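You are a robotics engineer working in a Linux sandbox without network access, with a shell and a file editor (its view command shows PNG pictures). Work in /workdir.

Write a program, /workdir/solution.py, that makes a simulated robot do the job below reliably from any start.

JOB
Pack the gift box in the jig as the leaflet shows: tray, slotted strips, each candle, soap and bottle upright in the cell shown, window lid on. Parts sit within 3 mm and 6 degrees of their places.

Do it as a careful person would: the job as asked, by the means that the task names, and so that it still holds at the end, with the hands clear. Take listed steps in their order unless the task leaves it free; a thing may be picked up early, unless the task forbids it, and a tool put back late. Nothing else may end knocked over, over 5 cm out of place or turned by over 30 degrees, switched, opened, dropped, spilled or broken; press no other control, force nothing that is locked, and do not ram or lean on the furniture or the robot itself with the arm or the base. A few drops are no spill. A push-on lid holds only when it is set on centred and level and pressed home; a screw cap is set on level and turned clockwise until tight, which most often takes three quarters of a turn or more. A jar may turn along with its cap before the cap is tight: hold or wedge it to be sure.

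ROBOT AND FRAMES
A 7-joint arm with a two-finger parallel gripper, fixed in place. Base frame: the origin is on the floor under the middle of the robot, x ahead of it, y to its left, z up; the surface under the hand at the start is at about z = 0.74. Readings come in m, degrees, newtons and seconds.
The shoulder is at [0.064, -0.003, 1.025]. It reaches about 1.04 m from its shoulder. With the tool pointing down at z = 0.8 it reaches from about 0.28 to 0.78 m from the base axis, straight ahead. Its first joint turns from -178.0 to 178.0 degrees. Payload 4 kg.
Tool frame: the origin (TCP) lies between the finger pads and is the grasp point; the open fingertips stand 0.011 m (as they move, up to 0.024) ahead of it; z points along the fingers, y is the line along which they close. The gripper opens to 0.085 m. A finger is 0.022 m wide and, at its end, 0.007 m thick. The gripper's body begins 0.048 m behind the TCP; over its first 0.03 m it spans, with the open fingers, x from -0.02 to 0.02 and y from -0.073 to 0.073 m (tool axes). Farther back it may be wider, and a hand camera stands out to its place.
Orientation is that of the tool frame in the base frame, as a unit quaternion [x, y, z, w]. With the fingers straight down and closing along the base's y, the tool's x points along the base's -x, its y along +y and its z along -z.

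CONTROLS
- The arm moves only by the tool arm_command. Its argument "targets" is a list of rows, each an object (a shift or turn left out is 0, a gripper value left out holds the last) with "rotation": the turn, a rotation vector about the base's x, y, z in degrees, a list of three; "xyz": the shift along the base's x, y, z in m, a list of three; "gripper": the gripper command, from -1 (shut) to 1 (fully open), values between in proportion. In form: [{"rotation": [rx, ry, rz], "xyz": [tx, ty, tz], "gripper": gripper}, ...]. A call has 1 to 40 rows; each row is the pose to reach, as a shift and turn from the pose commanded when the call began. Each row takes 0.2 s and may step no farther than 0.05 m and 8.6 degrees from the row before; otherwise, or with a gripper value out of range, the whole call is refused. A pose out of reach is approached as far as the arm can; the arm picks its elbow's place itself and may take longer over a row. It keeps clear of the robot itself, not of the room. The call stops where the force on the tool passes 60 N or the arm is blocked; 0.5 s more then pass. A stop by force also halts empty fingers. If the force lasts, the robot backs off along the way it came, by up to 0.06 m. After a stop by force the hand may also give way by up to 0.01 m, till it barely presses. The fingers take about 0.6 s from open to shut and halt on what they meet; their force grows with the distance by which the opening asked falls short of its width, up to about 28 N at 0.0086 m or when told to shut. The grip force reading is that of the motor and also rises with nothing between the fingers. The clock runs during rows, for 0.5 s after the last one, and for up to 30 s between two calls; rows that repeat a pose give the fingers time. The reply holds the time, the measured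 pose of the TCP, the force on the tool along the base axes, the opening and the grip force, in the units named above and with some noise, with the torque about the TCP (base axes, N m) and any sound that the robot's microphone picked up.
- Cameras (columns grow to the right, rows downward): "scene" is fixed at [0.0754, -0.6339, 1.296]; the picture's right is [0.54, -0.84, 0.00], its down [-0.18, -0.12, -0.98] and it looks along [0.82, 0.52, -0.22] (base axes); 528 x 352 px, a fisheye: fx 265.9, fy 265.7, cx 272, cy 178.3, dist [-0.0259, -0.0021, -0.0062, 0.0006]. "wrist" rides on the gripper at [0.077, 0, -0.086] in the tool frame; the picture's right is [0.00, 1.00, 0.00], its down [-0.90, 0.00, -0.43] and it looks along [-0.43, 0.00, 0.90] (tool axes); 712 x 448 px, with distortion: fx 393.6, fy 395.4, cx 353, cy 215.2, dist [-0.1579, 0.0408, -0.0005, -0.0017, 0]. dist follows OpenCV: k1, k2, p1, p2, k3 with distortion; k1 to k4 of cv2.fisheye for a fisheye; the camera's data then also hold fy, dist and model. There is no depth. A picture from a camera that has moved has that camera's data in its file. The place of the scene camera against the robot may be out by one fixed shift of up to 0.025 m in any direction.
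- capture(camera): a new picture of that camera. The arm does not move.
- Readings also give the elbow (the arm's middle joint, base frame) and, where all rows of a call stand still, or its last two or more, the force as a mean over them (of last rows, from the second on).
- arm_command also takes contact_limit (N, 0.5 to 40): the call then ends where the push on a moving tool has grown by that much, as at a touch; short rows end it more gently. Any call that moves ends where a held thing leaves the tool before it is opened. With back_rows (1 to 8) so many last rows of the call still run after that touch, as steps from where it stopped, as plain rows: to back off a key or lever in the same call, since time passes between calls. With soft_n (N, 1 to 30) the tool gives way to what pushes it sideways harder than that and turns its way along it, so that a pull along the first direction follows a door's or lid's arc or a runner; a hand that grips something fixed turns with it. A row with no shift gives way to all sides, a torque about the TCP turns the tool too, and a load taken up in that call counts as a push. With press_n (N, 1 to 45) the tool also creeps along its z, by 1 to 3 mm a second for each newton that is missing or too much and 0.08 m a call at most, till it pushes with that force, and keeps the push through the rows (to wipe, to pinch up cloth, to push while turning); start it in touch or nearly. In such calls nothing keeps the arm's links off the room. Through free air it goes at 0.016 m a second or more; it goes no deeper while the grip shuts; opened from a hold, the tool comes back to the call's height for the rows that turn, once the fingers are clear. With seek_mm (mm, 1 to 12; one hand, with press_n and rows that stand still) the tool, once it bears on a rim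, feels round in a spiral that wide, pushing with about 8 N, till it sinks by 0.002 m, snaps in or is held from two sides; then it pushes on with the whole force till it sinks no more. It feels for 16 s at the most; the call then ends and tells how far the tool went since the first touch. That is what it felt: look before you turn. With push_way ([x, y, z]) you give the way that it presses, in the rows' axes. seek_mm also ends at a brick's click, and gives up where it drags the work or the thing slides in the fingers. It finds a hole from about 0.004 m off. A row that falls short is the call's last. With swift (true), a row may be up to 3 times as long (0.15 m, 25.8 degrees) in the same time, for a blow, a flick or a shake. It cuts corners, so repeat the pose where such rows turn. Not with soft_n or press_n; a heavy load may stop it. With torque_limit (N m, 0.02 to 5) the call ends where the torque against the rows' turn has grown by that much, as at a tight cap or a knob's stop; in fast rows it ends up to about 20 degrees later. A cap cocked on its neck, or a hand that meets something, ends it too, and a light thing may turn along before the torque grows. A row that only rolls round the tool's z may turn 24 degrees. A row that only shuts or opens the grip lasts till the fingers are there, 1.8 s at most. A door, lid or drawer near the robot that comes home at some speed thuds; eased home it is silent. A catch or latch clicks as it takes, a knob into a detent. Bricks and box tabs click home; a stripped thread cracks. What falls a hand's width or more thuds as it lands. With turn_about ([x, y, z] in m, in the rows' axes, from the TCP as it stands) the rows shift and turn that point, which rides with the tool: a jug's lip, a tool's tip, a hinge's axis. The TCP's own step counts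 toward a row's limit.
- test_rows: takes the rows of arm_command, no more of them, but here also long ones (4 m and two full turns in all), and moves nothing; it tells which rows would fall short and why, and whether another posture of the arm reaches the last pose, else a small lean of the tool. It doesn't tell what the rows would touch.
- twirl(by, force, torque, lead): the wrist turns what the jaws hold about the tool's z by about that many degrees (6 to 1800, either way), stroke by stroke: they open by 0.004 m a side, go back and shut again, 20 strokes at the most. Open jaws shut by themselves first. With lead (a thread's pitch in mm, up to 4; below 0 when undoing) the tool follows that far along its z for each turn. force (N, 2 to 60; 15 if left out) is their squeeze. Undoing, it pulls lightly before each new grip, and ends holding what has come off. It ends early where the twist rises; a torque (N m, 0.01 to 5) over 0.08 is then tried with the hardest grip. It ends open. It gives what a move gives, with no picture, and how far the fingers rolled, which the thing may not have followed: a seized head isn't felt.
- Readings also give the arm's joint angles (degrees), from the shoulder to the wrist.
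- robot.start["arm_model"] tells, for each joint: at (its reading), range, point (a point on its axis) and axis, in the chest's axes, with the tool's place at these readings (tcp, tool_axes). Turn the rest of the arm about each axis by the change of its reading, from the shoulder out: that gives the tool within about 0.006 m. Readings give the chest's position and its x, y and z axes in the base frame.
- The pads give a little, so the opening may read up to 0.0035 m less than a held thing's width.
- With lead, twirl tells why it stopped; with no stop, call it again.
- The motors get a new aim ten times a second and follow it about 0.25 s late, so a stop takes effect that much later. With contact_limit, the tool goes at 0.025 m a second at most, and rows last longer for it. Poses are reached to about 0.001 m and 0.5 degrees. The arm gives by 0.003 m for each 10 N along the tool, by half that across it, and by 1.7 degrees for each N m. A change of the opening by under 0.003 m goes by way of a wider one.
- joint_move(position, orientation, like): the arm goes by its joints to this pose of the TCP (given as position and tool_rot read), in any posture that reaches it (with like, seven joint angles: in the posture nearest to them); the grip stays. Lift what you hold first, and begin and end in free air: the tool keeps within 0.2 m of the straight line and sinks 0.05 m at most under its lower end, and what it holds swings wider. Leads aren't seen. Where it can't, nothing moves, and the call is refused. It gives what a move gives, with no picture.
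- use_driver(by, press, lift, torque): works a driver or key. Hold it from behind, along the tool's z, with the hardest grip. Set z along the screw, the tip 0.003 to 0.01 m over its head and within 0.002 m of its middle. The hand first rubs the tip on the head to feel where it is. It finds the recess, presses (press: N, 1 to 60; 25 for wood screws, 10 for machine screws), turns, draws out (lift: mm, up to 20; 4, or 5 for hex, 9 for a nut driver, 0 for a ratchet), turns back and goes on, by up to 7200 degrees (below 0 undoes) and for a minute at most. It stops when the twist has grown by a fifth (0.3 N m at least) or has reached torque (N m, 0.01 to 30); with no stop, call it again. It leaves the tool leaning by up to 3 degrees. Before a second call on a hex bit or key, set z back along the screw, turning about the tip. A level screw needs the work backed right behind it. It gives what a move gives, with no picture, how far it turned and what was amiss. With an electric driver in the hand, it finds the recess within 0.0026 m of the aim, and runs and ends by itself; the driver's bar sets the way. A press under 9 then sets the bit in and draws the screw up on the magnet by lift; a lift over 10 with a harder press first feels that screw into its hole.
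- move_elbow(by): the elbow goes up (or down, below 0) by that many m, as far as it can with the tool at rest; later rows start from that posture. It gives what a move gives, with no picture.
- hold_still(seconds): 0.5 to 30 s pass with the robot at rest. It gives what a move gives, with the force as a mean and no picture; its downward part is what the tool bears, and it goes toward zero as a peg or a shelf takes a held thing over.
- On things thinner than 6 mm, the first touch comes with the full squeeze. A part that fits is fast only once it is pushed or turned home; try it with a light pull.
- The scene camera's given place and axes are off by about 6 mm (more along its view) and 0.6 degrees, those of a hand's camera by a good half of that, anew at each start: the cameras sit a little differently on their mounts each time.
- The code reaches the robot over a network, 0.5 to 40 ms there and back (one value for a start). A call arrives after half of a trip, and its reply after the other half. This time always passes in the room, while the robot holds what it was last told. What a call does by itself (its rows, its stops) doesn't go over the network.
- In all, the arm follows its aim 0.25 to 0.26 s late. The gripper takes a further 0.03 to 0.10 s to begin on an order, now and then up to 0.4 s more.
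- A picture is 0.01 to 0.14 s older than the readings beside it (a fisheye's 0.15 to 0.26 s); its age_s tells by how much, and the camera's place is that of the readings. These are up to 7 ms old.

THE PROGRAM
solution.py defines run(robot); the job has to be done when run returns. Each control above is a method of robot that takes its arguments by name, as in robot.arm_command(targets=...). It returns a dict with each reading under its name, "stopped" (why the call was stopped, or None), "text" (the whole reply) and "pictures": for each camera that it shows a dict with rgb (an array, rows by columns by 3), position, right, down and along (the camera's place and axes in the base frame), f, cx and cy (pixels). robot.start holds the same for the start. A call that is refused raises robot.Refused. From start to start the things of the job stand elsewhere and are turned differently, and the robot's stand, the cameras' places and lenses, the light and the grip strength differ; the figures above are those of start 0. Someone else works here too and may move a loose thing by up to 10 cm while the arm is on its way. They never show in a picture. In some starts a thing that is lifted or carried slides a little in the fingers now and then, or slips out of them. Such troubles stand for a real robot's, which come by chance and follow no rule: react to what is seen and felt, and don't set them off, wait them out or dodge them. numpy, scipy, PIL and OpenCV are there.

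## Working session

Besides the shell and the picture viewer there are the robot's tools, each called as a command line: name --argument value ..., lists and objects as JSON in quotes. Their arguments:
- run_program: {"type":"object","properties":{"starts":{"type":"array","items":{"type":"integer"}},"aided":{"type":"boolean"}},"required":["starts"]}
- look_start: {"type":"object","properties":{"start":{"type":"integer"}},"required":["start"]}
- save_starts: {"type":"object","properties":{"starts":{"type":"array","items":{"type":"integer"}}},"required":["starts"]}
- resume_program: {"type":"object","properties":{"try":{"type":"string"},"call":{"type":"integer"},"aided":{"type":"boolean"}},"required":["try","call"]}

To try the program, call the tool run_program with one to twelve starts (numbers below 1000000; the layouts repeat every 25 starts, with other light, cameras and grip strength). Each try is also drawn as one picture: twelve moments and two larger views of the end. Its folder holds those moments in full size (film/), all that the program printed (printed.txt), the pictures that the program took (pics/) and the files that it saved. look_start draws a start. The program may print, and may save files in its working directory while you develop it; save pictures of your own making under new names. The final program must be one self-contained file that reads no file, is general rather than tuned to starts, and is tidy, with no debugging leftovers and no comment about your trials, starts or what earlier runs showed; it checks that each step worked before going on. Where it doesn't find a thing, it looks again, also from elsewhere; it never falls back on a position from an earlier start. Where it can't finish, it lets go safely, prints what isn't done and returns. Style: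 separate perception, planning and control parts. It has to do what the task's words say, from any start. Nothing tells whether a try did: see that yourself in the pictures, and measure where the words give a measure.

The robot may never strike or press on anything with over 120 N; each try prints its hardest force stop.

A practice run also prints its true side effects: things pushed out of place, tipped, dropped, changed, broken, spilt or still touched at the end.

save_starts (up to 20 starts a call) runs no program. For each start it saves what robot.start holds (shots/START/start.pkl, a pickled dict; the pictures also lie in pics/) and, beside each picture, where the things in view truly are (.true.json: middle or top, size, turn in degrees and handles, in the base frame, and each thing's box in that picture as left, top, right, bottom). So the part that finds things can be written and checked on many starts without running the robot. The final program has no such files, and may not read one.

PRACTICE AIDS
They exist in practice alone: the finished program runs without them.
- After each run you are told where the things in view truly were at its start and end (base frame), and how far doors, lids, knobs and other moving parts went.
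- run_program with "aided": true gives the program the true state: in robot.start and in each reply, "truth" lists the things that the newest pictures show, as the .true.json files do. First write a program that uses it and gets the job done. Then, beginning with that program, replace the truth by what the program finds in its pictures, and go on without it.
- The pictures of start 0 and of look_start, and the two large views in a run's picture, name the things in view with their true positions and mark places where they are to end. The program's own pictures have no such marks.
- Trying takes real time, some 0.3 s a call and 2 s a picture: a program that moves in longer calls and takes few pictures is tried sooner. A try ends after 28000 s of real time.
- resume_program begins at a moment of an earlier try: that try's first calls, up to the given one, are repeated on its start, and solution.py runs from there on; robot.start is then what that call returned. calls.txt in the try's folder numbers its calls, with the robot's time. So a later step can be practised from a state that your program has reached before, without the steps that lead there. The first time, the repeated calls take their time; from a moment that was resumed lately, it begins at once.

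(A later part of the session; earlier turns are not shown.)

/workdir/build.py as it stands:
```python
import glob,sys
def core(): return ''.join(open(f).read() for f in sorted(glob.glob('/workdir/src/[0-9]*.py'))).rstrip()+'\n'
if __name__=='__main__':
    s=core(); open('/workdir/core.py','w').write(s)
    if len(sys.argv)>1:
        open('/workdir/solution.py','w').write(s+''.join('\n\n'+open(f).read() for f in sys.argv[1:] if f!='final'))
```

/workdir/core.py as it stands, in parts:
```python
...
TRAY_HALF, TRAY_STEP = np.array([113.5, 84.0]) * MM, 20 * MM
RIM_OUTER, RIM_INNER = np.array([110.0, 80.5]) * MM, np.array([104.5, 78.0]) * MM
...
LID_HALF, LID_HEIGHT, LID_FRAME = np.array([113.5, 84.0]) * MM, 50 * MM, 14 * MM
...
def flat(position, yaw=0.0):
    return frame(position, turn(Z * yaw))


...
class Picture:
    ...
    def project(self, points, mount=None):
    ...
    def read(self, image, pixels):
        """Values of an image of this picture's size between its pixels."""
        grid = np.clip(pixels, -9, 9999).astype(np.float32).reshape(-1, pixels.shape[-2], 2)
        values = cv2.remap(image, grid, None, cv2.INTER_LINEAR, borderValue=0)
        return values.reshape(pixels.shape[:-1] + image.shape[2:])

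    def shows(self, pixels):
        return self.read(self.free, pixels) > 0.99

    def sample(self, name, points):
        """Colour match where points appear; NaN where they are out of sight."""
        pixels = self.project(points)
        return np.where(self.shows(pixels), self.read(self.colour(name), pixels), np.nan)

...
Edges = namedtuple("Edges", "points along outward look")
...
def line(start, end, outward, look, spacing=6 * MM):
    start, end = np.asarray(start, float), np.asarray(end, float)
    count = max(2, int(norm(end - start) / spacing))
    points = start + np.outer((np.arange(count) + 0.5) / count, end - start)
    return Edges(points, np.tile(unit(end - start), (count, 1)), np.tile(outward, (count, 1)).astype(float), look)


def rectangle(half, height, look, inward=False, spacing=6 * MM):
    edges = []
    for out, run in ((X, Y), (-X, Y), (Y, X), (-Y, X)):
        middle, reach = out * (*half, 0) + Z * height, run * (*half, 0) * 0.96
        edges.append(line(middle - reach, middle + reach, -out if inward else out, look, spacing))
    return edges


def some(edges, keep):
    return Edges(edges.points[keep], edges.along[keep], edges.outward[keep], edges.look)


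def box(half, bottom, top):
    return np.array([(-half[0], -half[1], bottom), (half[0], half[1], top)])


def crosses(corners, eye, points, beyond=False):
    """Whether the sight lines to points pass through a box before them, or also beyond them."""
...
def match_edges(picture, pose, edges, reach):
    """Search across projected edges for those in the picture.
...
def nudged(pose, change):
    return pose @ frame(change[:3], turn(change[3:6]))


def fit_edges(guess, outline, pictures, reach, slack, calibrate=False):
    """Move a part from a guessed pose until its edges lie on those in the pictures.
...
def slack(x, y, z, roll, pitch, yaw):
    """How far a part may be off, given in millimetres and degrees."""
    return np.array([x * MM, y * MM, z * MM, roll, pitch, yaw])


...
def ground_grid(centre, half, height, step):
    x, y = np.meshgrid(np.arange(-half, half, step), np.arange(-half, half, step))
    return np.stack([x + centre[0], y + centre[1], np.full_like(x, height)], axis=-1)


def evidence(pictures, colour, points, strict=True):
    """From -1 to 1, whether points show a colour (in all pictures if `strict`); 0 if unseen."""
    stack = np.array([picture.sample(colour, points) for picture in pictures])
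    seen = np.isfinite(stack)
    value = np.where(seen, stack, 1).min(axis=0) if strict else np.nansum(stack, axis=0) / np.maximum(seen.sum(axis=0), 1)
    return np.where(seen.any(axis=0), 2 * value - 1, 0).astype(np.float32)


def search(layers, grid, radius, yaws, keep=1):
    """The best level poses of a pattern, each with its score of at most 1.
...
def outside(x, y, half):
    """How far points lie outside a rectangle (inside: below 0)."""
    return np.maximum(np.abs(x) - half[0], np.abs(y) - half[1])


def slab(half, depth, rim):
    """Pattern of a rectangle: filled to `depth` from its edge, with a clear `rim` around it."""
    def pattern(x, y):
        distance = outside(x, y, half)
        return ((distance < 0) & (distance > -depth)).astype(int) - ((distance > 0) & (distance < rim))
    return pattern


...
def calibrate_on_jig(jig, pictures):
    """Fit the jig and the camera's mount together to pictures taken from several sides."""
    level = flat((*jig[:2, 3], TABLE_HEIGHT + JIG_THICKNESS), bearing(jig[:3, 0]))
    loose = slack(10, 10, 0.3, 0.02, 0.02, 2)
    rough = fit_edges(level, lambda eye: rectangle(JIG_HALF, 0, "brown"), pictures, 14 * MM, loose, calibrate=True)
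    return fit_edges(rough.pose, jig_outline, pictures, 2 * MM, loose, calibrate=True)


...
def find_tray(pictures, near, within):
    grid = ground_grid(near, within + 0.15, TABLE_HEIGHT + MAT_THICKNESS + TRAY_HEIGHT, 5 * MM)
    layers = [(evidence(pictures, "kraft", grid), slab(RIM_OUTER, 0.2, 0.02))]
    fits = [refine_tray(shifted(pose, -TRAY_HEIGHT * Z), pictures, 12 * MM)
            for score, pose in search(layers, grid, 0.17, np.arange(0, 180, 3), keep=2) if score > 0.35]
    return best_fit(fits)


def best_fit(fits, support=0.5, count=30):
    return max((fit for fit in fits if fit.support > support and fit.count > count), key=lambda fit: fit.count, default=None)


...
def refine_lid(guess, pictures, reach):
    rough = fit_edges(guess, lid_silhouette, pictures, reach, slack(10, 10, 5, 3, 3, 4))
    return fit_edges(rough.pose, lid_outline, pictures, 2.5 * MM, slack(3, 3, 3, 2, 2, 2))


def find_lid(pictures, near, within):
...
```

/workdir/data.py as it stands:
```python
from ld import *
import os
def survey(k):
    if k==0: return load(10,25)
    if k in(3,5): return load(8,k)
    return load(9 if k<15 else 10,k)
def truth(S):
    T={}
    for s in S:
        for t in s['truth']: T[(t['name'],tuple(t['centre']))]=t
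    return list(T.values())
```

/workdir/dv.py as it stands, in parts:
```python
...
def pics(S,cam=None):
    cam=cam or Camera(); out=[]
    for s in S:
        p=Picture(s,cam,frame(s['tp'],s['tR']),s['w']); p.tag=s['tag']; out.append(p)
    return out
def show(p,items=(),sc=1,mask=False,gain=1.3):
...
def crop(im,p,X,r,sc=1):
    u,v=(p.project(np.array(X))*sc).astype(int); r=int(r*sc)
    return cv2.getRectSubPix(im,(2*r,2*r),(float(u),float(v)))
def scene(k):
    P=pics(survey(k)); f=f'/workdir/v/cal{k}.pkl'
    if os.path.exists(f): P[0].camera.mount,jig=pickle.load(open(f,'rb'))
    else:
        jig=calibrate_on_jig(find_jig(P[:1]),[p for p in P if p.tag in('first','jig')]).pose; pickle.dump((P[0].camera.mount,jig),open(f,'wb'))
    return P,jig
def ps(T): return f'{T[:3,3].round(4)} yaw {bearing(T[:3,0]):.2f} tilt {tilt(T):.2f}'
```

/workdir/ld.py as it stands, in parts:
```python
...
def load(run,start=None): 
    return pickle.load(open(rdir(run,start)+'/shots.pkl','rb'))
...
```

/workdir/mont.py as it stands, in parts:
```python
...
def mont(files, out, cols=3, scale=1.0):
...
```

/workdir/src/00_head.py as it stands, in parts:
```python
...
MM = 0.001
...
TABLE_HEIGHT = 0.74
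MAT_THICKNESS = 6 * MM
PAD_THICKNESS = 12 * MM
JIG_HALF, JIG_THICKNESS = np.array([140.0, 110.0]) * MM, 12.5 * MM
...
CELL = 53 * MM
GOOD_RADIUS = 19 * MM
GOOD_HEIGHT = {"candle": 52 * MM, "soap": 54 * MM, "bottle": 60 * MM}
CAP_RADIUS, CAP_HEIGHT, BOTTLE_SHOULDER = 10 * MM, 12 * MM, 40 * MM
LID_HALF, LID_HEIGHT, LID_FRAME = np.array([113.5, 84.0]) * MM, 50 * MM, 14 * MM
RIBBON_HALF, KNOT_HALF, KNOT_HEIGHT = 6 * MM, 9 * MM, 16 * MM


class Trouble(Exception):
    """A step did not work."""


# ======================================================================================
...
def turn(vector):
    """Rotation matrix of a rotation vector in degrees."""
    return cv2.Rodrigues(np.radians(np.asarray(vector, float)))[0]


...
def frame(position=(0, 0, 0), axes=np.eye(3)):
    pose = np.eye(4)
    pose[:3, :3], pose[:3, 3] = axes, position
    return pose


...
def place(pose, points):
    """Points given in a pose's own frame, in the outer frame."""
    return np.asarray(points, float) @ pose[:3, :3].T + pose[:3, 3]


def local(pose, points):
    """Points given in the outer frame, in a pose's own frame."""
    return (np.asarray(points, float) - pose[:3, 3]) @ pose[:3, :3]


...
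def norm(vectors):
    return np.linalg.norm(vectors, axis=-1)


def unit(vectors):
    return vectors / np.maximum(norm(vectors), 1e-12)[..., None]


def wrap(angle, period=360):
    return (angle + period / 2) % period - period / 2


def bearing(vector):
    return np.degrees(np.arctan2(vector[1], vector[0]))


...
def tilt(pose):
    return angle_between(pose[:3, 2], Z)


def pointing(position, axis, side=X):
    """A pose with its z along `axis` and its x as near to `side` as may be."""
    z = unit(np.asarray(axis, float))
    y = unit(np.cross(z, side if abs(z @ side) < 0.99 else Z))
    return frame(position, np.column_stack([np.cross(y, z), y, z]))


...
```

View /workdir/v/a.png

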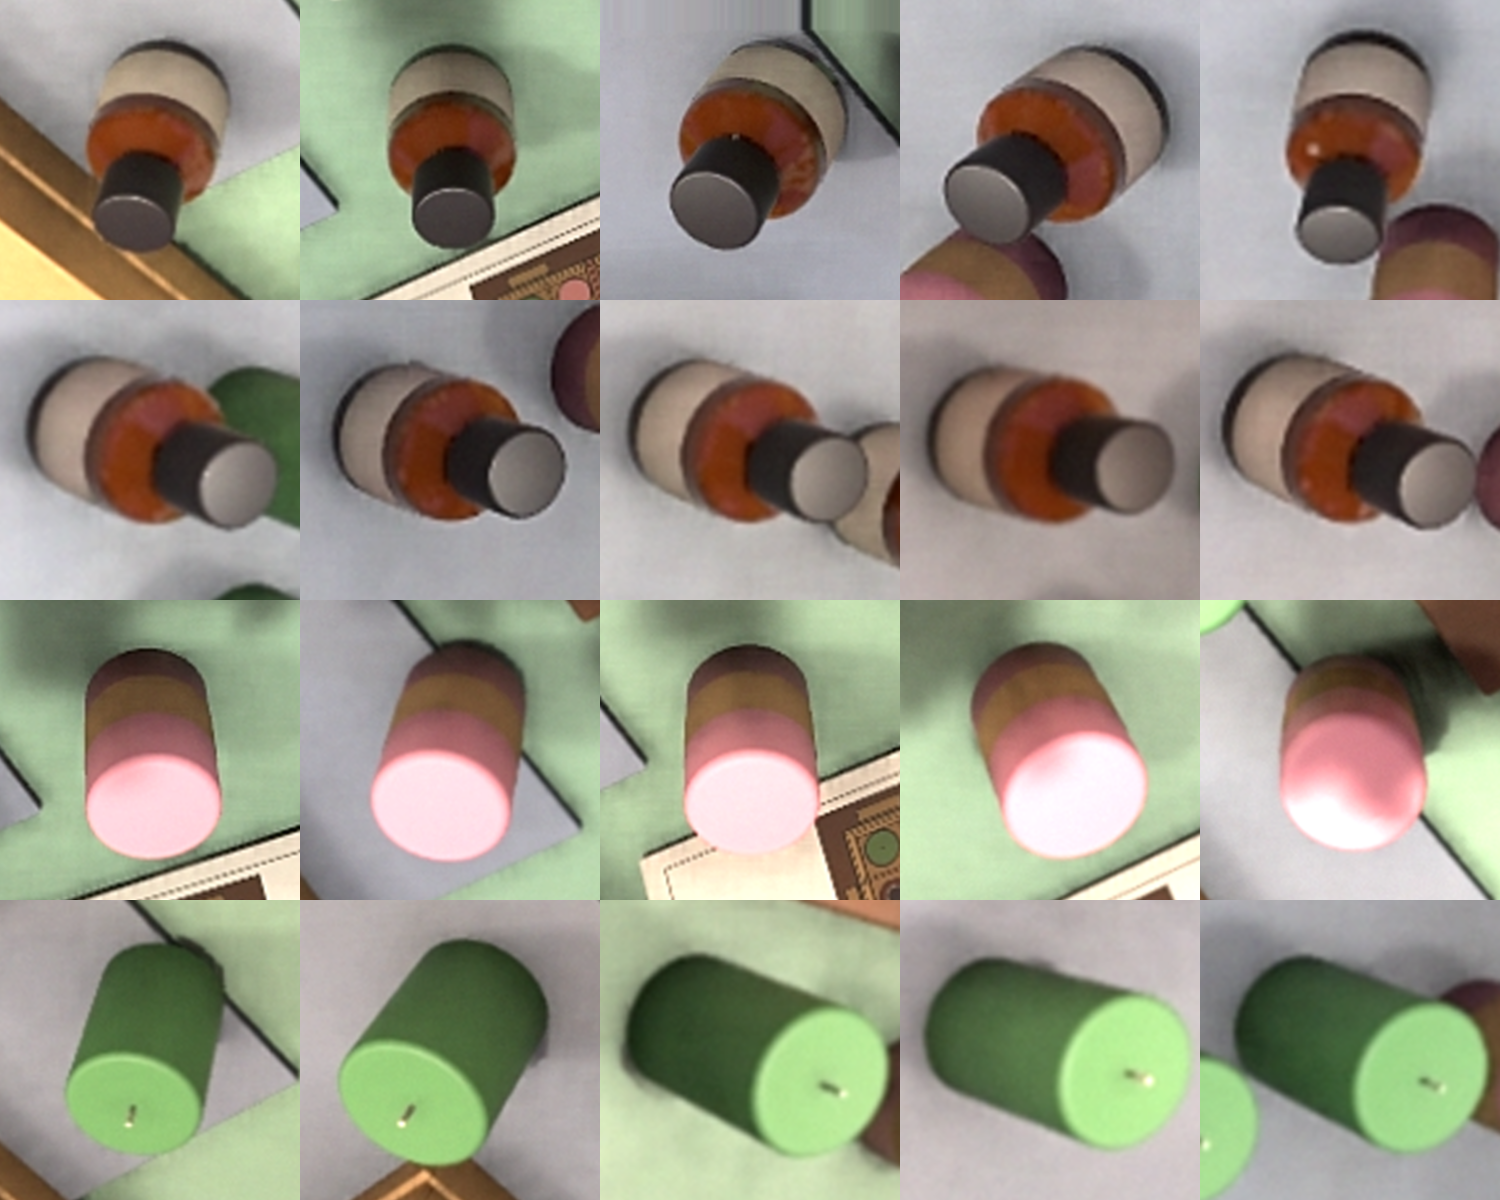

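View /workdir/v/b.png

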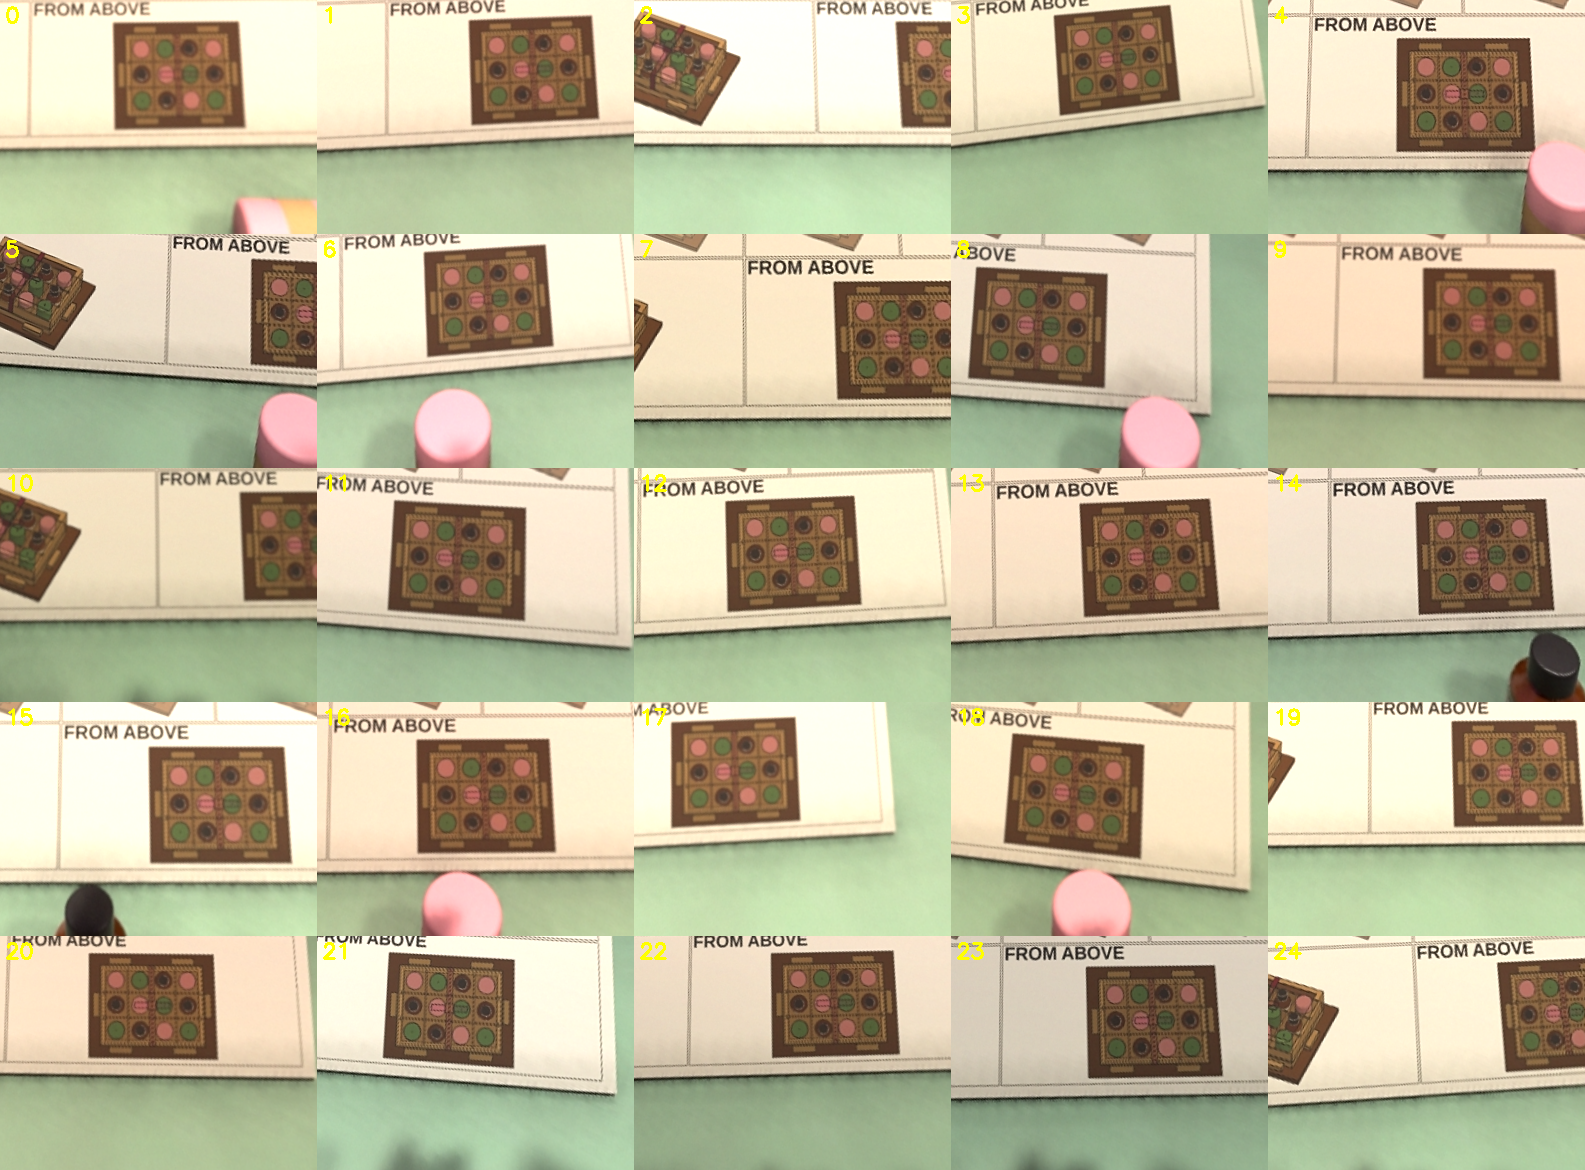

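```bash
cd /workdir && python3 - <<'E'
s=open('src/00_head.py').read()
s=s.replace("CAP_RADIUS, CAP_HEIGHT, BOTTLE_SHOULDER = 10 * MM, 12 * MM, 40 * MM","CAP_RADIUS, CAP_FOOT, BOTTLE_SHOULDER = 11 * MM, 43 * MM, 36 * MM\nBOTTLE_LABEL, SOAP_BAND = (5 * MM, 31 * MM), (18 * MM, 36 * MM)").replace("50 * MM, 14 * MM","50 * MM, 12 * MM")
s=s.replace("\n\n\nclass Trouble","""
LEAFLET_LEAN, LEAFLET_SIZE = 20.0, np.array([0.31, 0.28])
PLAN_HALF, PLAN_CENTRE = np.array([41.0, 32.2]) * MM, np.array([100.0, 45.0]) * MM


class Trouble""")
open('src/00_head.py','w').write(s)
E
cat > src/25_goods.py <<'E'
# ======================================================================================
# Perception: the goods and the leaflet
# ======================================================================================

GOOD_COLOUR = {"candle": "candle", "soap": "soap", "bottle": "amber"}
BEVEL = 0.4 * MM


@dataclass(eq=False)
class Good:
    kind: str
    pose: np.ndarray

    @property
    def middle(self):
        return place(self.pose, Z * GOOD_HEIGHT[self.kind] / 2)

    @property
    def top(self):
        return place(self.pose, Z * GOOD_HEIGHT[self.kind])


def ring(eye, radius, height, half, look, way=0):
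    """The "near" or "far" half of a circle round the axis; `way` points out of its face along the axis."""
    angles = np.radians(bearing(eye) + np.arange(5, 360, 10))
    radial = np.column_stack([np.cos(angles), np.sin(angles), np.zeros(len(angles))])
    near = radial @ eye > radius
    edge = Edges(radial * radius + height * Z, np.cross(Z, radial), np.tile(way * Z, (len(angles), 1)) if way else radial, look)
    return some(edge, near if half == "near" else ~near)


def flanks(eye, radius, low, high, look):
    """The two lines where a cylinder's side turns away from the eye."""
    distance = norm(eye[:2])
    if distance < 2 * radius:
        return []
    sides = [turn(Z * (bearing(eye) + sign * np.degrees(np.arccos(radius / distance)))) @ X for sign in (-1, 1)]
    return [line(side * radius + low * Z, side * radius + high * Z, side, look, 3 * MM) for side in sides]


def end_face(eye, radius, height, way, look):
    """Edges of the end of a cylinder that faces along `way` of its axis."""
    radius, height = radius - BEVEL, height - way * BEVEL
    if (eye[2] - height) * way > 0:
        return [ring(eye, radius, height, "far", look), ring(eye, radius, height, "near", "any")]
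    return [ring(eye, radius, height, "near", look, way)]


def good_outline(kind):
    height, colour = GOOD_HEIGHT[kind], GOOD_COLOUR[kind]

    def cylinder(eye):
        edges = end_face(eye, GOOD_RADIUS, height, 1, colour) + end_face(eye, GOOD_RADIUS, 0, -1, colour)
        if kind == "candle":
            return edges + flanks(eye, GOOD_RADIUS, 0, height, colour)
        if norm(eye[:2]) > 0.25 * norm(eye):
            edges += [ring(eye, GOOD_RADIUS, z, "near", colour, way) for z, way in zip(SOAP_BAND, (1, -1))]
        return edges + flanks(eye, GOOD_RADIUS, 0, SOAP_BAND[0], colour) + flanks(eye, GOOD_RADIUS, SOAP_BAND[1], height, colour)

    def bottle(eye):
        cap = end_face(eye, CAP_RADIUS, height, 1, "any") + flanks(eye, CAP_RADIUS, CAP_FOOT, height, "any")
        body = end_face(eye, GOOD_RADIUS, 0, -1, "any") + flanks(eye, GOOD_RADIUS, 0, BOTTLE_SHOULDER, "any")
        if norm(eye[:2]) > 0.25 * norm(eye):
            body += [ring(eye, GOOD_RADIUS, z, "near", "bright", way) for z, way in zip(BOTTLE_LABEL, (-1, 1))]
        if eye[2] > 0.6 * norm(eye):
            far = ring(eye, GOOD_RADIUS, BOTTLE_SHOULDER, "far", colour)
            body.append(some(far, ~crosses(box((CAP_RADIUS, CAP_RADIUS), CAP_FOOT, height), eye, far.points)))
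            body.append(ring(eye, CAP_RADIUS, CAP_FOOT, "near", colour, 1))
        return cap + body

    return bottle if kind == "bottle" else cylinder


def colour_cover(good, pictures):
    """The share of a good's coloured surface that shows this colour."""
    height = GOOD_HEIGHT[good.kind]
    rings = {"candle": [(GOOD_RADIUS, z) for z in np.linspace(0.15, 0.9, 5) * height],
             "soap": [(GOOD_RADIUS, z) for z in np.array([0.12, 0.22, 0.78, 0.88]) * height],
             "bottle": [(GOOD_RADIUS - 3 * MM, BOTTLE_SHOULDER + 2 * MM)]}[good.kind]
    values = []
    for picture in pictures:
        eye = local(good.pose, picture.eye)
        points = [ring(eye, radius, z, "near", "any").points[1:-1] for radius, z in rings]
        if good.kind != "bottle" and eye[2] > 0.3 * norm(eye):
            points.append(ring(eye, 0.6 * GOOD_RADIUS, height, "far", "any").points)
        points = np.concatenate(points)
        if len(points):
            values.extend(picture.sample(GOOD_COLOUR[good.kind], place(good.pose, points)))
    values = np.array(values)
    return float(np.nanmean(values)) if np.isfinite(values).any() else 0.0


def refine_good(kind, guess, pictures, reach, lean=12.0):
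    """Fit a good's edges; the support of the result also weighs in its colour."""
    fit = fit_edges(guess, good_outline(kind), pictures, reach, slack(8, 8, 5, lean, lean, 0.01))
    return fit._replace(support=fit.support * min(1.0, colour_cover(Good(kind, fit.pose), pictures) / 0.6))


def resting_poses(kind, spot, ground):
    """Ways in which a good may rest about a spot: upright, leaning, and lying."""
    height = GOOD_HEIGHT[kind]
    mark = 0.65 * height
    yield frame((*spot[:2], ground + MAT_THICKNESS / 2))
    for yaw in range(0, 360, 60):
        axis = turn(Z * yaw) @ turn(Y * 15) @ Z
        yield pointing((*spot[:2], ground + mark + MAT_THICKNESS / 2) - mark * axis, axis)
    for yaw in range(0, 180 if kind != "bottle" else 360, 30):
        axis = turn(Z * yaw) @ X
        yield pointing((*spot[:2], ground + GOOD_RADIUS + MAT_THICKNESS / 2) - (mark if kind == "bottle" else height / 2) * axis, axis)


def fit_good(kind, spot, pictures, ground=TABLE_HEIGHT):
    """The best pose of a good that was glimpsed at a spot, or None."""
    pictures = [p for p in pictures if p.shows(p.project(spot[None])).all()]
    pictures = sorted(pictures, key=lambda p: norm(p.eye - spot))[:3]
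    best = None
    for guess in resting_poses(kind, spot, ground) if pictures else ():
        fit = refine_good(kind, guess, pictures, 8 * MM)
        if fit.count > 25 and (best is None or fit.support > best.support + 0.02):
            best = fit
        if best is not None and best.support > 0.8:
            break
    return best if best is not None and best.support > 0.5 else None


def find_goods(pictures, near, within, kinds=tuple(GOOD_HEIGHT), ground=TABLE_HEIGHT):
    """All goods that rest at about the height `ground` within a distance of a point."""
    step = 3 * MM
    grid = ground_grid(near, within + 0.03, ground + 0.038, step)
    disc = cv2.getStructuringElement(cv2.MORPH_ELLIPSE, (13, 13)).astype(np.float32)
    fits = []
    for kind in kinds:
        stack = np.array([picture.sample(GOOD_COLOUR[kind], grid) for picture in pictures])
        shown = (np.nansum(stack, axis=0) / np.maximum(np.isfinite(stack).sum(axis=0), 1)).astype(np.float32)
        score = cv2.GaussianBlur(cv2.filter2D(shown, -1, disc / disc.sum()), (0, 0), 1.0)
        score[norm(grid[..., :2] - near[:2]) > within] = 0
        for _ in range(6):
            at = np.unravel_index(score.argmax(), score.shape)
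            if score[at] < (0.1 if kind == "bottle" else 0.3):
                break
            spot = grid[at]
            score[norm(grid - spot) < 0.034] = 0
            fit = fit_good(kind, spot, pictures, ground)
            if fit is not None:
                fits.append((fit.support, Good(kind, fit.pose)))
    goods = []
    for _, good in sorted(fits, key=lambda item: -item[0]):
        if all(norm(good.middle - other.middle) > 0.03 for other in goods):
            goods.append(with_top_up(good, pictures))
    return goods


def with_top_up(good, pictures):
    """A lying candle's top is the end with the wick; a soap's two ends are alike."""
    flipped = Good(good.kind, good.pose @ frame(Z * GOOD_HEIGHT[good.kind], turn(X * 180)))
    if good.kind == "bottle" or tilt(good.pose) < 50:
        return good
    if good.kind == "soap":
        return good if tilt(good.pose) < 90 else flipped
    return max((good, flipped), key=lambda candidate: wick_contrast(candidate, pictures))


def wick_contrast(good, pictures):
    """How much the line that would be a candle's wick stands out from what lies beside it."""
    contrast = 0.0
    for picture in pictures:
        axis = good.pose[:3, 2]
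        side = unit(np.cross(axis, picture.eye - good.top))
        points = good.top + np.arange(3, 7.1, 0.5)[:, None, None] * MM * axis + np.arange(-4, 4.1, 0.5)[:, None] * MM * side
        pixels = picture.project(points)
        if picture.shows(pixels).all():
            values = np.log(picture.read(picture.rgb, pixels) + 5)
            ridge = values[:, 4:-4] - (values[:, :-8] + values[:, 8:]) / 2
            contrast += norm(ridge).max(axis=1).mean()
    return contrast


def find_plan(pictures, jig):
    """The pose of the leaflet's view from above, with x to the right and y up, or None."""
    sheet = jig @ frame((0, 0.215, -JIG_THICKNESS), turn(X * (90 - LEAFLET_LEAN)))
    grid = ground_grid((0.09, 0.07), 0.16, 0.0, 2 * MM)
    layers = [(-evidence(pictures, "paper", place(sheet, grid), strict=False), slab(PLAN_HALF, 0.012, 0.008)),
              (evidence(pictures, "brown", place(sheet, grid), strict=False), slab(PLAN_HALF, 0.008, 0.008))]
    fits = []
    for _, pose in search(layers, grid, 0.065, np.arange(-9, 10, 3), keep=2):
        sight = unit(place(sheet, pose[:3, 3]) - pictures[0].eye)
        centre = pictures[0].eye + sight * (place(sheet, PLAN_CENTRE[1] * Y)[2] - pictures[0].eye[2]) / sight[2]
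        fits.append(fit_edges(frame(centre, sheet[:3, :3]), lambda eye: rectangle(PLAN_HALF, 0, "brown", spacing=3 * MM),
                              pictures, 8 * MM, slack(10, 10, 10, 2, 6, 4)))
    best = best_fit(fits, support=0.6)
    return None if best is None else best.pose


def cell_centre(row, column):
    """Rows count from the far side, columns from the left."""
    return np.array([(column - 1.5) * CELL, (1 - row) * CELL, 0.0])


def read_plan(pictures, plan):
    """The kind of good for each (row, column) as the leaflet shows it, or None if unclear."""
    scale = PLAN_HALF[0] / JIG_HALF[0] * 1.08
    patch = ground_grid((0, 0), 0.011, 0.0, 2 * MM).reshape(-1, 3)
    layout = {}
    for cell in product(range(3), range(4)):
        points = place(plan, (cell_centre(*cell) + patch) * scale)
        seen = [(p, p.project(points)) for p in pictures if p.shows(p.project(points)).all()]
        if not seen:
            return None
        redness = np.median([p.read(p.chroma, pixels)[:, 0] for p, pixels in seen])
        layout[cell] = "candle" if redness < -0.06 else "soap" if redness > 0.3 else "bottle"
    kinds = list(layout.values())
    return layout if all(kinds.count(kind) == 4 for kind in GOOD_HEIGHT) else None


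E
cat > t.py <<'E'
from dv import *
NM={'green candle':'candle','pink soap':'soap','oil bottle':'bottle'}
res={}; ims=[]
for k in range(25):
    t=time.time(); P,jig=scene(k); T=truth(survey(k))
    G=find_goods([p for p in P if p.tag in('goods','mid','right','side','jig')],place(jig,(0.18,-0.02,0)),0.45); res[k]=G
    e=[]
    for tt in T:
        if tt['name'] in NM:
            c=[g for g in G if g.kind==NM[tt['name']]]; g=min(c,key=lambda g:norm(g.middle-tt['centre']))
            e.append((norm(g.middle-tt['centre'])*1e3,abs(tilt(g.pose)-tt['tilt'])))
    L=[p for p in P if p.tag=='leaf']; pl=find_plan(L,jig); lay=pl is not None and read_plan(L,pl)
    print(k,[sum(g.kind==n for g in G) for n in GOOD_HEIGHT],np.mean(e,0).round(1),np.max(e,0).round(1),[(g.kind,round(tilt(g.pose))) for g in G if tilt(g.pose)>25],
      pl is not None and (local(jig,pl[:3,3]).round(3),round(tilt(pl),1),round(wrap(bearing(pl[:3,0])-bearing(jig[:3,0])),1)),lay and ''.join(v[0] for v in lay.values()),round(time.time()-t,1))
pickle.dump(res,open('v/goods.pkl','wb'))
E
python3 t.py | sed 's/np.float64//g; s/array//g'
```

```text
0 [4, 3, 3] [29.9  9.8] [284.8  89.7] [] (([0.09 , 0.234, 0.048]), (64.0), (2.4)) None 7.3
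1 [4, 4, 3] [14.6  1.6] [151.   10.6] [] (([0.112, 0.247, 0.044]), (68.9), (0.3)) None 6.2
2 [4, 4, 4] [2.4 1.3] [7.4 7.5] [] (([0.187, 0.239, 0.045]), (66.6), (0.4)) None 5.2
3 [4, 4, 4] [1.4 0.6] [3.1 1.7] [] (([0.079, 0.258, 0.044]), (67.2), (-1.0)) None 6.3
4 [4, 4, 4] [2.5 1.7] [6.9 8.6] [] (([0.098, 0.22 , 0.047]), (65.9), (-0.1)) None 5.4
5 [4, 4, 4] [2.  0.9] [2.9 2.2] [] (([0.174, 0.229, 0.049]), (65.0), (-3.8)) None 4.1
6 [4, 4, 4] [1.8 0.7] [2.8 1.3] [] (([0.083, 0.248, 0.045]), (68.0), (2.3)) None 5.5
7 [4, 4, 4] [1.3 0.7] [2.2 1.2] [] (([0.142, 0.219, 0.042]), (69.2), (-4.5)) None 4.6
8 [4, 4, 4] [1.4 0.6] [2.5 1.2] [] (([0.032, 0.225, 0.045]), (67.9), (0.0)) None 5.6
9 [4, 3, 4] [32.2  1. ] [309.2   2.3] [] (([0.114, 0.222, 0.048]), (64.1), (0.6)) None 5.4
10 [4, 3, 4] [15.2  0.6] [134.9   1.3] [] (([0.168, 0.231, 0.048]), (63.0), (1.4)) None 5.3
11 [4, 4, 4] [1.3 0.6] [2.6 1.9] [] (([0.065, 0.222, 0.047]), (65.4), (-0.3)) None 5.8
12 [4, 4, 4] [1.1 0.6] [2.2 1.9] [] (([0.075, 0.23 , 0.046]), (67.4), (1.3)) None 6.2
13 [4, 4, 4] [1.6 0.6] [2.3 2.4] [] (([0.099, 0.221, 0.049]), (62.8), (4.3)) None 4.7
14 [4, 4, 4] [1.8 0.9] [3.1 1.4] [] (([0.111, 0.224, 0.046]), (65.1), (1.6)) None 5.0
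15 [3, 3, 4] [37.7  1.9] [247.   12.1] [] (([0.11 , 0.212, 0.048]), (62.8), (1.1)) None 6.6
16 [4, 4, 4] [1.5 0.7] [2.8 1.3] [] (([0.081, 0.219, 0.049]), (63.2), (1.9)) None 6.2
17 [4, 4, 3] [2.2 0.7] [2.8 1.5] [] (([0.039, 0.241, 0.047]), (64.2), (0.5)) None 4.6
18 [4, 4, 4] [1.1 0.9] [1.9 1.8] [] (([0.055, 0.222, 0.047]), (66.0), (-1.5)) None 6.0
19 [4, 3, 4] [15.   1.9] [134.4  16.1] [] (([0.133, 0.236, 0.049]), (64.1), (2.2)) None 5.4
20 [4, 4, 4] [1.5 0.5] [3.1 1.7] [] (([0.074, 0.238, 0.049]), (64.4), (1.0)) None 5.3
21 [4, 4, 4] [2.2 3.1] [ 7.  26.3] [('soap', 26)] (([0.061, 0.235, 0.048]), (64.3), (-1.0)) None 4.3
22 [4, 4, 4] [1.2 0.6] [2.  1.3] [] (([0.103, 0.24 , 0.049]), (64.2), (3.7)) None 5.9
23 [4, 4, 4] [1.1 0.5] [1.6 1.1] [] (([0.103, 0.228, 0.046]), (65.1), (0.1)) None 4.7
24 [4, 4, 4] [1.4 0.5] [3.3 1.7] [] (([0.17 , 0.249, 0.036]), (69.0), (-3.2)) None 4.9
```

```bash
cd /workdir && cat >> dv.py <<'E'
def dimfit(cases,deform,names,reach=0.002,pslack=None,prior=0.002):
    "cases: (pose,outline,pictures); deform(own,d)"
    n=len(names); N=np.eye(n)/prior**2; g=np.zeros(n); med=[]
    for pose,outline,P in cases:
        M=[(p,match_edges(p,pose,outline(local(pose,p.eye)),reach)) for p in P]; M=[(p,x) for p,x in M if x]
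        if not M: continue
        def res(v):
            T=nudged(pose,v[:6]); return np.concatenate([((p.project(place(T,deform(own,v[6:])))-px)*nn).sum(1)[ok] for p,(own,px,nn,ok) in M])
        v=np.zeros(6+n); r=res(v); J=np.column_stack([(res(v+1e-6*e)-r)/1e-6 for e in np.eye(6+n)]); w=1/(1+(r/0.8)**2)
        A=J.T@(J*w[:,None]); b=J.T@(w*r); A[:6,:6]+=np.diag(1/(pslack if pslack is not None else slack(5,5,5,3,3,3))**2); Ai=np.linalg.inv(A[:6,:6])
        N+=A[6:,6:]-A[6:,:6]@Ai@A[:6,6:]; g+=b[6:]-A[6:,:6]@Ai@b[:6]; med.append(np.median(np.abs(r)))
    C=np.linalg.inv(N); d=-C@g
    print(' '.join(f'{a} {x*1e3:+.2f}±{e*1e3:.2f}' for a,x,e in zip(names,d,np.sqrt(np.diag(C)))),'med',np.median(med).round(2)); return d
E
cat > t.py <<'E'
from dv import *
R=pickle.load(open('v/goods.pkl','rb')); F=pickle.load(open('v/found.pkl','rb'))
SC={k:scene(k) for k in range(0,25,3)}
def rad(o): return unit(o*[1,1,0])
def dcyl(H):
    def f(o,d):
        z=o[:,2:]; top=z>H-0.0006; bot=z<0.0006
        return o+rad(o)*(top*d[0]+bot*d[1]+(~top&~bot)*d[2])+Z*(top*d[3]+np.isclose(z,SOAP_BAND[0])*d[4]+np.isclose(z,SOAP_BAND[1])*d[5])
    return f
for kind in('candle','soap'):
    dimfit([(g.pose,good_outline(kind),P) for k,(P,j) in SC.items() for g in R[k] if g.kind==kind],dcyl(GOOD_HEIGHT[kind]),'rtop rbot rside h b0 b1'.split())
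def db(o,d):
    z=o[:,2:]; cap=norm(o[:,:2])[:,None]<0.015; c=np.isclose
    return o+rad(o)*((cap&(z>0.0594))*d[0]+(cap&(z<0.0594))*d[1]+~cap*d[2])+Z*((z>0.0594)*d[3]+c(z,CAP_FOOT)*d[4]+c(z,BOTTLE_SHOULDER)*d[5]+c(z,BOTTLE_LABEL[0])*d[6]+c(z,BOTTLE_LABEL[1])*d[7])
dimfit([(g.pose,good_outline('bottle'),P) for k,(P,j) in SC.items() for g in R[k] if g.kind=='bottle'],db,'rtop rcap rbody h foot shoulder l0 l1'.split(),0.003)
P5=pics(load(5)); j=calibrate_on_jig(flat((0.578,0.1375,0.752),-90),P5[1:10]); print(ps(j.pose),P5[0].camera.mount)
tr=find_tray(P5[10:16],[0.69,-0.23],0.05); print(ps(tr.pose),tr.support)
def dt(o,d):
    s=np.sign(o)*[1,1,0]; top=o[:,2:]>0.0399; inner=(outside(o[:,0],o[:,1],RIM_OUTER)<-0.001)[:,None]; low=o[:,2:]<0.0201
    return o+s*((top&~inner)*[d[0],d[1],0]+inner*[d[2],d[3],0]+low*[d[4],d[5],0])+Z*(np.isclose(o[:,2:],TRAY_STEP)*d[6]+top*d[7])
dimfit([(tr.pose,tray_outline,P5[10:16])],dt,'ox oy ix iy lx ly step h'.split(),0.0015)
dimfit([(F[k][0].pose,tray_outline,P) for k,(P,j) in SC.items()],dt,'ox oy ix iy lx ly step h'.split(),0.0015)
ld=find_lid(P5[21:22],[0.72,0.54],0.05); ld=refine_lid(ld.pose,P5[21:25],0.005); print(ps(ld.pose),ld.support)
def dl(o,d):
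    s=np.sign(o)*[1,1,0]; rib=(np.abs(o[:,:1])<0.007)&(o[:,2:]>0.01); inner=(outside(o[:,0],o[:,1],LID_HALF)<-0.001)[:,None]&~rib
    return o+s*((~rib&~inner)*[d[0],d[1],0]+inner*[d[2],d[3],0]+rib*[d[4],0,0])+Z*((o[:,2:]<0.001)*-d[5]+rib*d[6])
dimfit([(ld.pose,lid_outline,P5[21:25])],dl,'ox oy ix iy rib h ribz'.split(),0.003)
dimfit([(F[k][2].pose,lid_outline,P) for k,(P,j) in SC.items()],dl,'ox oy ix iy rib h ribz'.split(),0.003)
pickle.dump((P5[0].camera.mount,tr.pose,ld.pose),open('v/p5.pkl','wb'))
ims=[]
for k in (0,3,6):
    P,jig=SC[k]; L=[p for p in P if p.tag=='leaf']; pl=find_plan(L,jig); p=L[0]
    G=place(pl,ground_grid((0,0),0.05,0,0.00025)[::-1]); ims.append(np.clip(p.read(p.rgb,p.project(G))[...,::-1]*1.6,0,255).astype(np.uint8))
    pt=ground_grid((0,0),0.011,0.0,2*MM).reshape(-1,3)
    print(np.array([np.median(p.read(p.chroma,p.project(place(pl,(cell_centre(*c)+pt)*PLAN_HALF[0]/JIG_HALF[0]*1.08))),0) for c in product(range(3),range(4))]).T.round(2))
for i in (21,22,23):
    p=P5[i]; ims.append(cv2.resize(crop(show(p,sc=3,gain=1.8),p,place(ld.pose,(0,0,0.055)),70,3),(400,400)))
mont(ims,'v/a.png',3)
E
python3 t.py
```

```text
rtop -0.06±0.02 rbot +0.13±0.05 rside -0.09±0.02 h -0.84±0.12 b0 +0.00±2.00 b1 +0.00±2.00 med 0.24
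rtop -0.22±0.02 rbot +0.06±0.06 rside -0.07±0.02 h -1.34±0.17 b0 -2.46±0.18 b1 -2.10±0.18 med 0.36
rtop +0.13±0.02 rcap -0.10±0.03 rbody -0.24±0.02 h +0.07±0.09 foot -0.19±0.11 shoulder -5.76±0.46 l0 +1.55±0.10 l1 -1.99±0.13 med 0.49
[0.5782 0.1375 0.7522] yaw -90.06 tilt 0.01 [ 0.0021  0.0008  0.0022 -0.0581  0.3782  0.0128]
[ 0.6941 -0.2305  0.7461] yaw 98.14 tilt 0.21 0.9199507389162561
ox +0.18±0.06 oy +0.15±0.04 ix -0.10±0.08 iy -0.08±0.05 lx -0.73±1.24 ly -0.14±0.25 step -0.19±1.88 h +0.24±1.77 med 0.28
ox +0.41±0.03 oy +0.35±0.02 ix -0.12±0.05 iy -0.09±0.03 lx -0.18±0.06 ly -0.24±0.03 step -0.41±0.42 h -0.27±0.12 med 0.3
[0.716  0.5374 0.7505] yaw 119.45 tilt 4.67 0.7025547445255474
ox +1.11±0.10 oy +0.85±0.14 ix +1.05±0.10 iy +0.39±0.14 rib +0.03±0.06 h +0.21±0.21 ribz +0.53±0.24 med 0.54
ox +0.37±0.07 oy +0.46±0.06 ix +0.36±0.08 iy +0.39±0.06 rib +0.02±0.05 h +0.85±0.24 ribz +0.11±0.28 med 0.23
[[ 0.46 -0.09  0.27  0.45  0.27  0.5   0.    0.28 -0.05  0.26  0.46 -0.07]
 [-0.14 -0.47 -0.2  -0.15 -0.21 -0.1  -0.41 -0.2  -0.47 -0.2  -0.15 -0.48]]
[[ 0.43 -0.08  0.26  0.47  0.31  0.5  -0.    0.24 -0.09  0.27  0.47 -0.1 ]
 [-0.17 -0.47 -0.19 -0.14 -0.22 -0.11 -0.4  -0.2  -0.48 -0.18 -0.14 -0.48]]
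[[ 0.45 -0.09  0.25  0.47  0.32  0.51 -0.    0.26 -0.09  0.26  0.46 -0.1 ]
 [-0.14 -0.47 -0.18 -0.14 -0.2  -0.1  -0.4  -0.18 -0.48 -0.17 -0.14 -0.48]]
```

View /workdir/v/a.png

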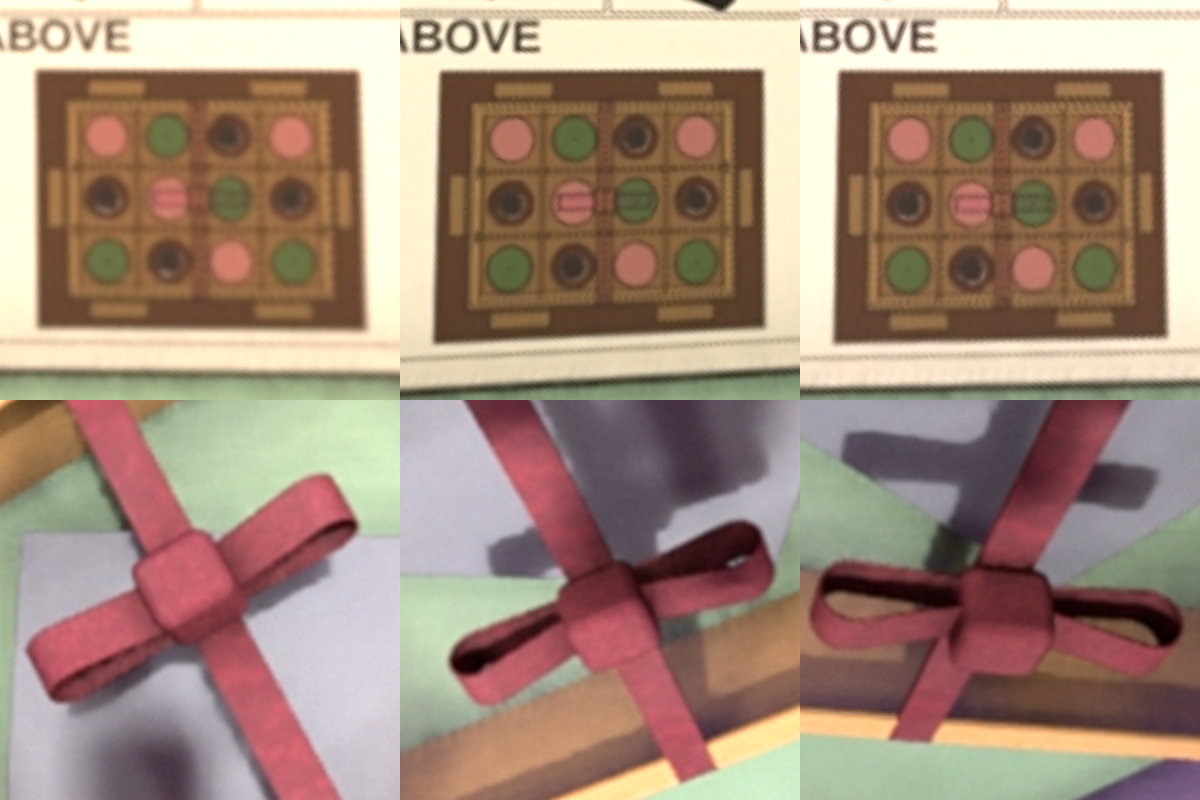

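```bash
cd /workdir && python3 - <<'E'
s=open('src/00_head.py').read()
s=s.replace("43 * MM, 36 * MM\nBOTTLE_LABEL, SOAP_BAND = (5 * MM, 31 * MM), (18 * MM, 36 * MM)","43 * MM, 32 * MM\nBOTTLE_LABEL, SOAP_BAND = (6.5 * MM, 29 * MM), (17 * MM, 35.5 * MM)")
s=s.replace("np.array([113.5, 84.0]) * MM, 50 * MM, 12 * MM","np.array([114.5, 85.0]) * MM, 51 * MM, 12.2 * MM").replace("6 * MM, 9 * MM, 16 * MM","6 * MM, 10 * MM, 15 * MM").replace("LEAFLET_SIZE = 20.0","LEAFLET_SIZE = 28.0").replace("PAD_THICKNESS = 12 * MM","PAD_THICKNESS = 14 * MM")
open('src/00_head.py','w').write(s)
s=open('src/25_goods.py').read()
s=s.replace("BEVEL = 0.4 * MM","BEVEL = 0.4 * MM\nPRINTED_CHROMA = {\"candle\": (-0.08, -0.46), \"soap\": (0.46, -0.14), \"bottle\": (0.22, -0.17)}")
s=s.replace("height - way * BEVEL","height - 2 * way * BEVEL").replace(" * 1.08","").replace("ground_grid((0, 0), 0.011, 0.0, 2 * MM)","ground_grid((0, 0), 0.009, 0.0, 2 * MM)")
s=s.replace("""        redness = np.median([p.read(p.chroma, pixels)[:, 0] for p, pixels in seen])
        layout[cell] = "candle" if redness < -0.06 else "soap" if redness > 0.3 else "bottle"
""","""        chroma = np.median(np.concatenate([p.read(p.chroma, pixels) for p, pixels in seen]), axis=0)
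        layout[cell] = min(PRINTED_CHROMA, key=lambda kind: norm(chroma - PRINTED_CHROMA[kind]))
""").replace("BOTTLE_SHOULDER + 2 * MM","BOTTLE_SHOULDER + 3 * MM").replace("slack(10, 10, 10, 2, 6, 4)","slack(10, 10, 10, 4, 6, 4)")
open('src/25_goods.py','w').write(s)
E
cat > tg.py <<'E'
from dv import *
import sys
NM={'green candle':'candle','pink soap':'soap','oil bottle':'bottle'}
res={}; ims=[]
for k in (map(int,sys.argv[1:]) if len(sys.argv)>1 else range(25)):
    t=time.time(); P,jig=scene(k); T=truth(survey(k)); V=[p for p in P if p.tag in('goods','mid','right','side','jig')]
    G=find_goods(V,place(jig,(0.18,-0.02,0)),0.45); res[k]=G
    e=[]
    for tt in T:
        if tt['name'] in NM:
            c=[g for g in G if g.kind==NM[tt['name']]]; g=min(c,key=lambda g:norm(g.middle-tt['centre']))
            e.append((norm(g.middle-tt['centre'])*1e3,abs(tilt(g.pose)-tt['tilt'])))
            if e[-1][0]>5 or e[-1][1]>5:
                X0=np.array(tt['centre']); W=sorted([p for p in V if p.shows(p.project(X0[None])).all()],key=lambda p:norm(p.eye-X0))[:3]
                for p in W: ims.append(lab(crop(show(p,[(g.pose,good_outline(g.kind))],2.5,True,1.6),p,X0,50,2.5),f'{k} {g.kind} {tt["tilt"]}'))
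    L=[p for p in P if p.tag=='leaf']; pl=find_plan(L,jig); lay=pl is not None and read_plan(L,pl)
    print(k,[sum(g.kind==n for g in G) for n in GOOD_HEIGHT],np.mean(e,0).round(1),np.max(e,0).round(1),[(g.kind,round(tilt(g.pose))) for g in G if tilt(g.pose)>25],
      pl is not None and round(tilt(pl),1),lay and ''.join(v[0] for v in lay.values()),round(time.time()-t,1))
if len(sys.argv)==1: pickle.dump(res,open('v/goods.pkl','wb'))
if ims: mont(ims[:36],'v/a.png',6)
E
python3 tg.py 0 1 2 4 9 10 15 17 19 21| sed 's/np.float64//g; s/array//g'
```

```text
0 [3, 3, 3] [48.3 11. ] [284.9  89.8] [] 60.0 scbsbscbcbsc 7.4
1 [4, 4, 3] [14.6  1.6] [151.   10.9] [] 59.6 scbsbscbcbsc 6.3
2 [4, 4, 4] [2.3 1.3] [7.1 7.6] [] 59.7 scbsbscbcbsc 6.0
4 [4, 4, 4] [2.5 1.5] [8.3 8.9] [] 59.6 scbsbscbcbsc 5.7
9 [4, 4, 4] [1.4 0.6] [1.9 1.7] [] 59.9 scbsbscbcbsc 5.6
10 [4, 3, 4] [15.2  0.5] [134.7   0.8] [] 59.9 scbsbscbcbsc 5.4
15 [3, 3, 4] [37.7  1.7] [246.9  12.2] [] 59.9 scbsbscbcbsc 6.0
17 [4, 4, 3] [2.  0.6] [2.5 1.1] [] 60.1 scbsbscbcbsc 4.5
19 [4, 4, 4] [1.6 0.5] [3.7 2. ] [] 59.6 scbsbscbcbsc 3.6
21 [4, 4, 4] [1.7 0.6] [2.4 1.1] [] 59.5 scbsbscbcbsc 3.7
```

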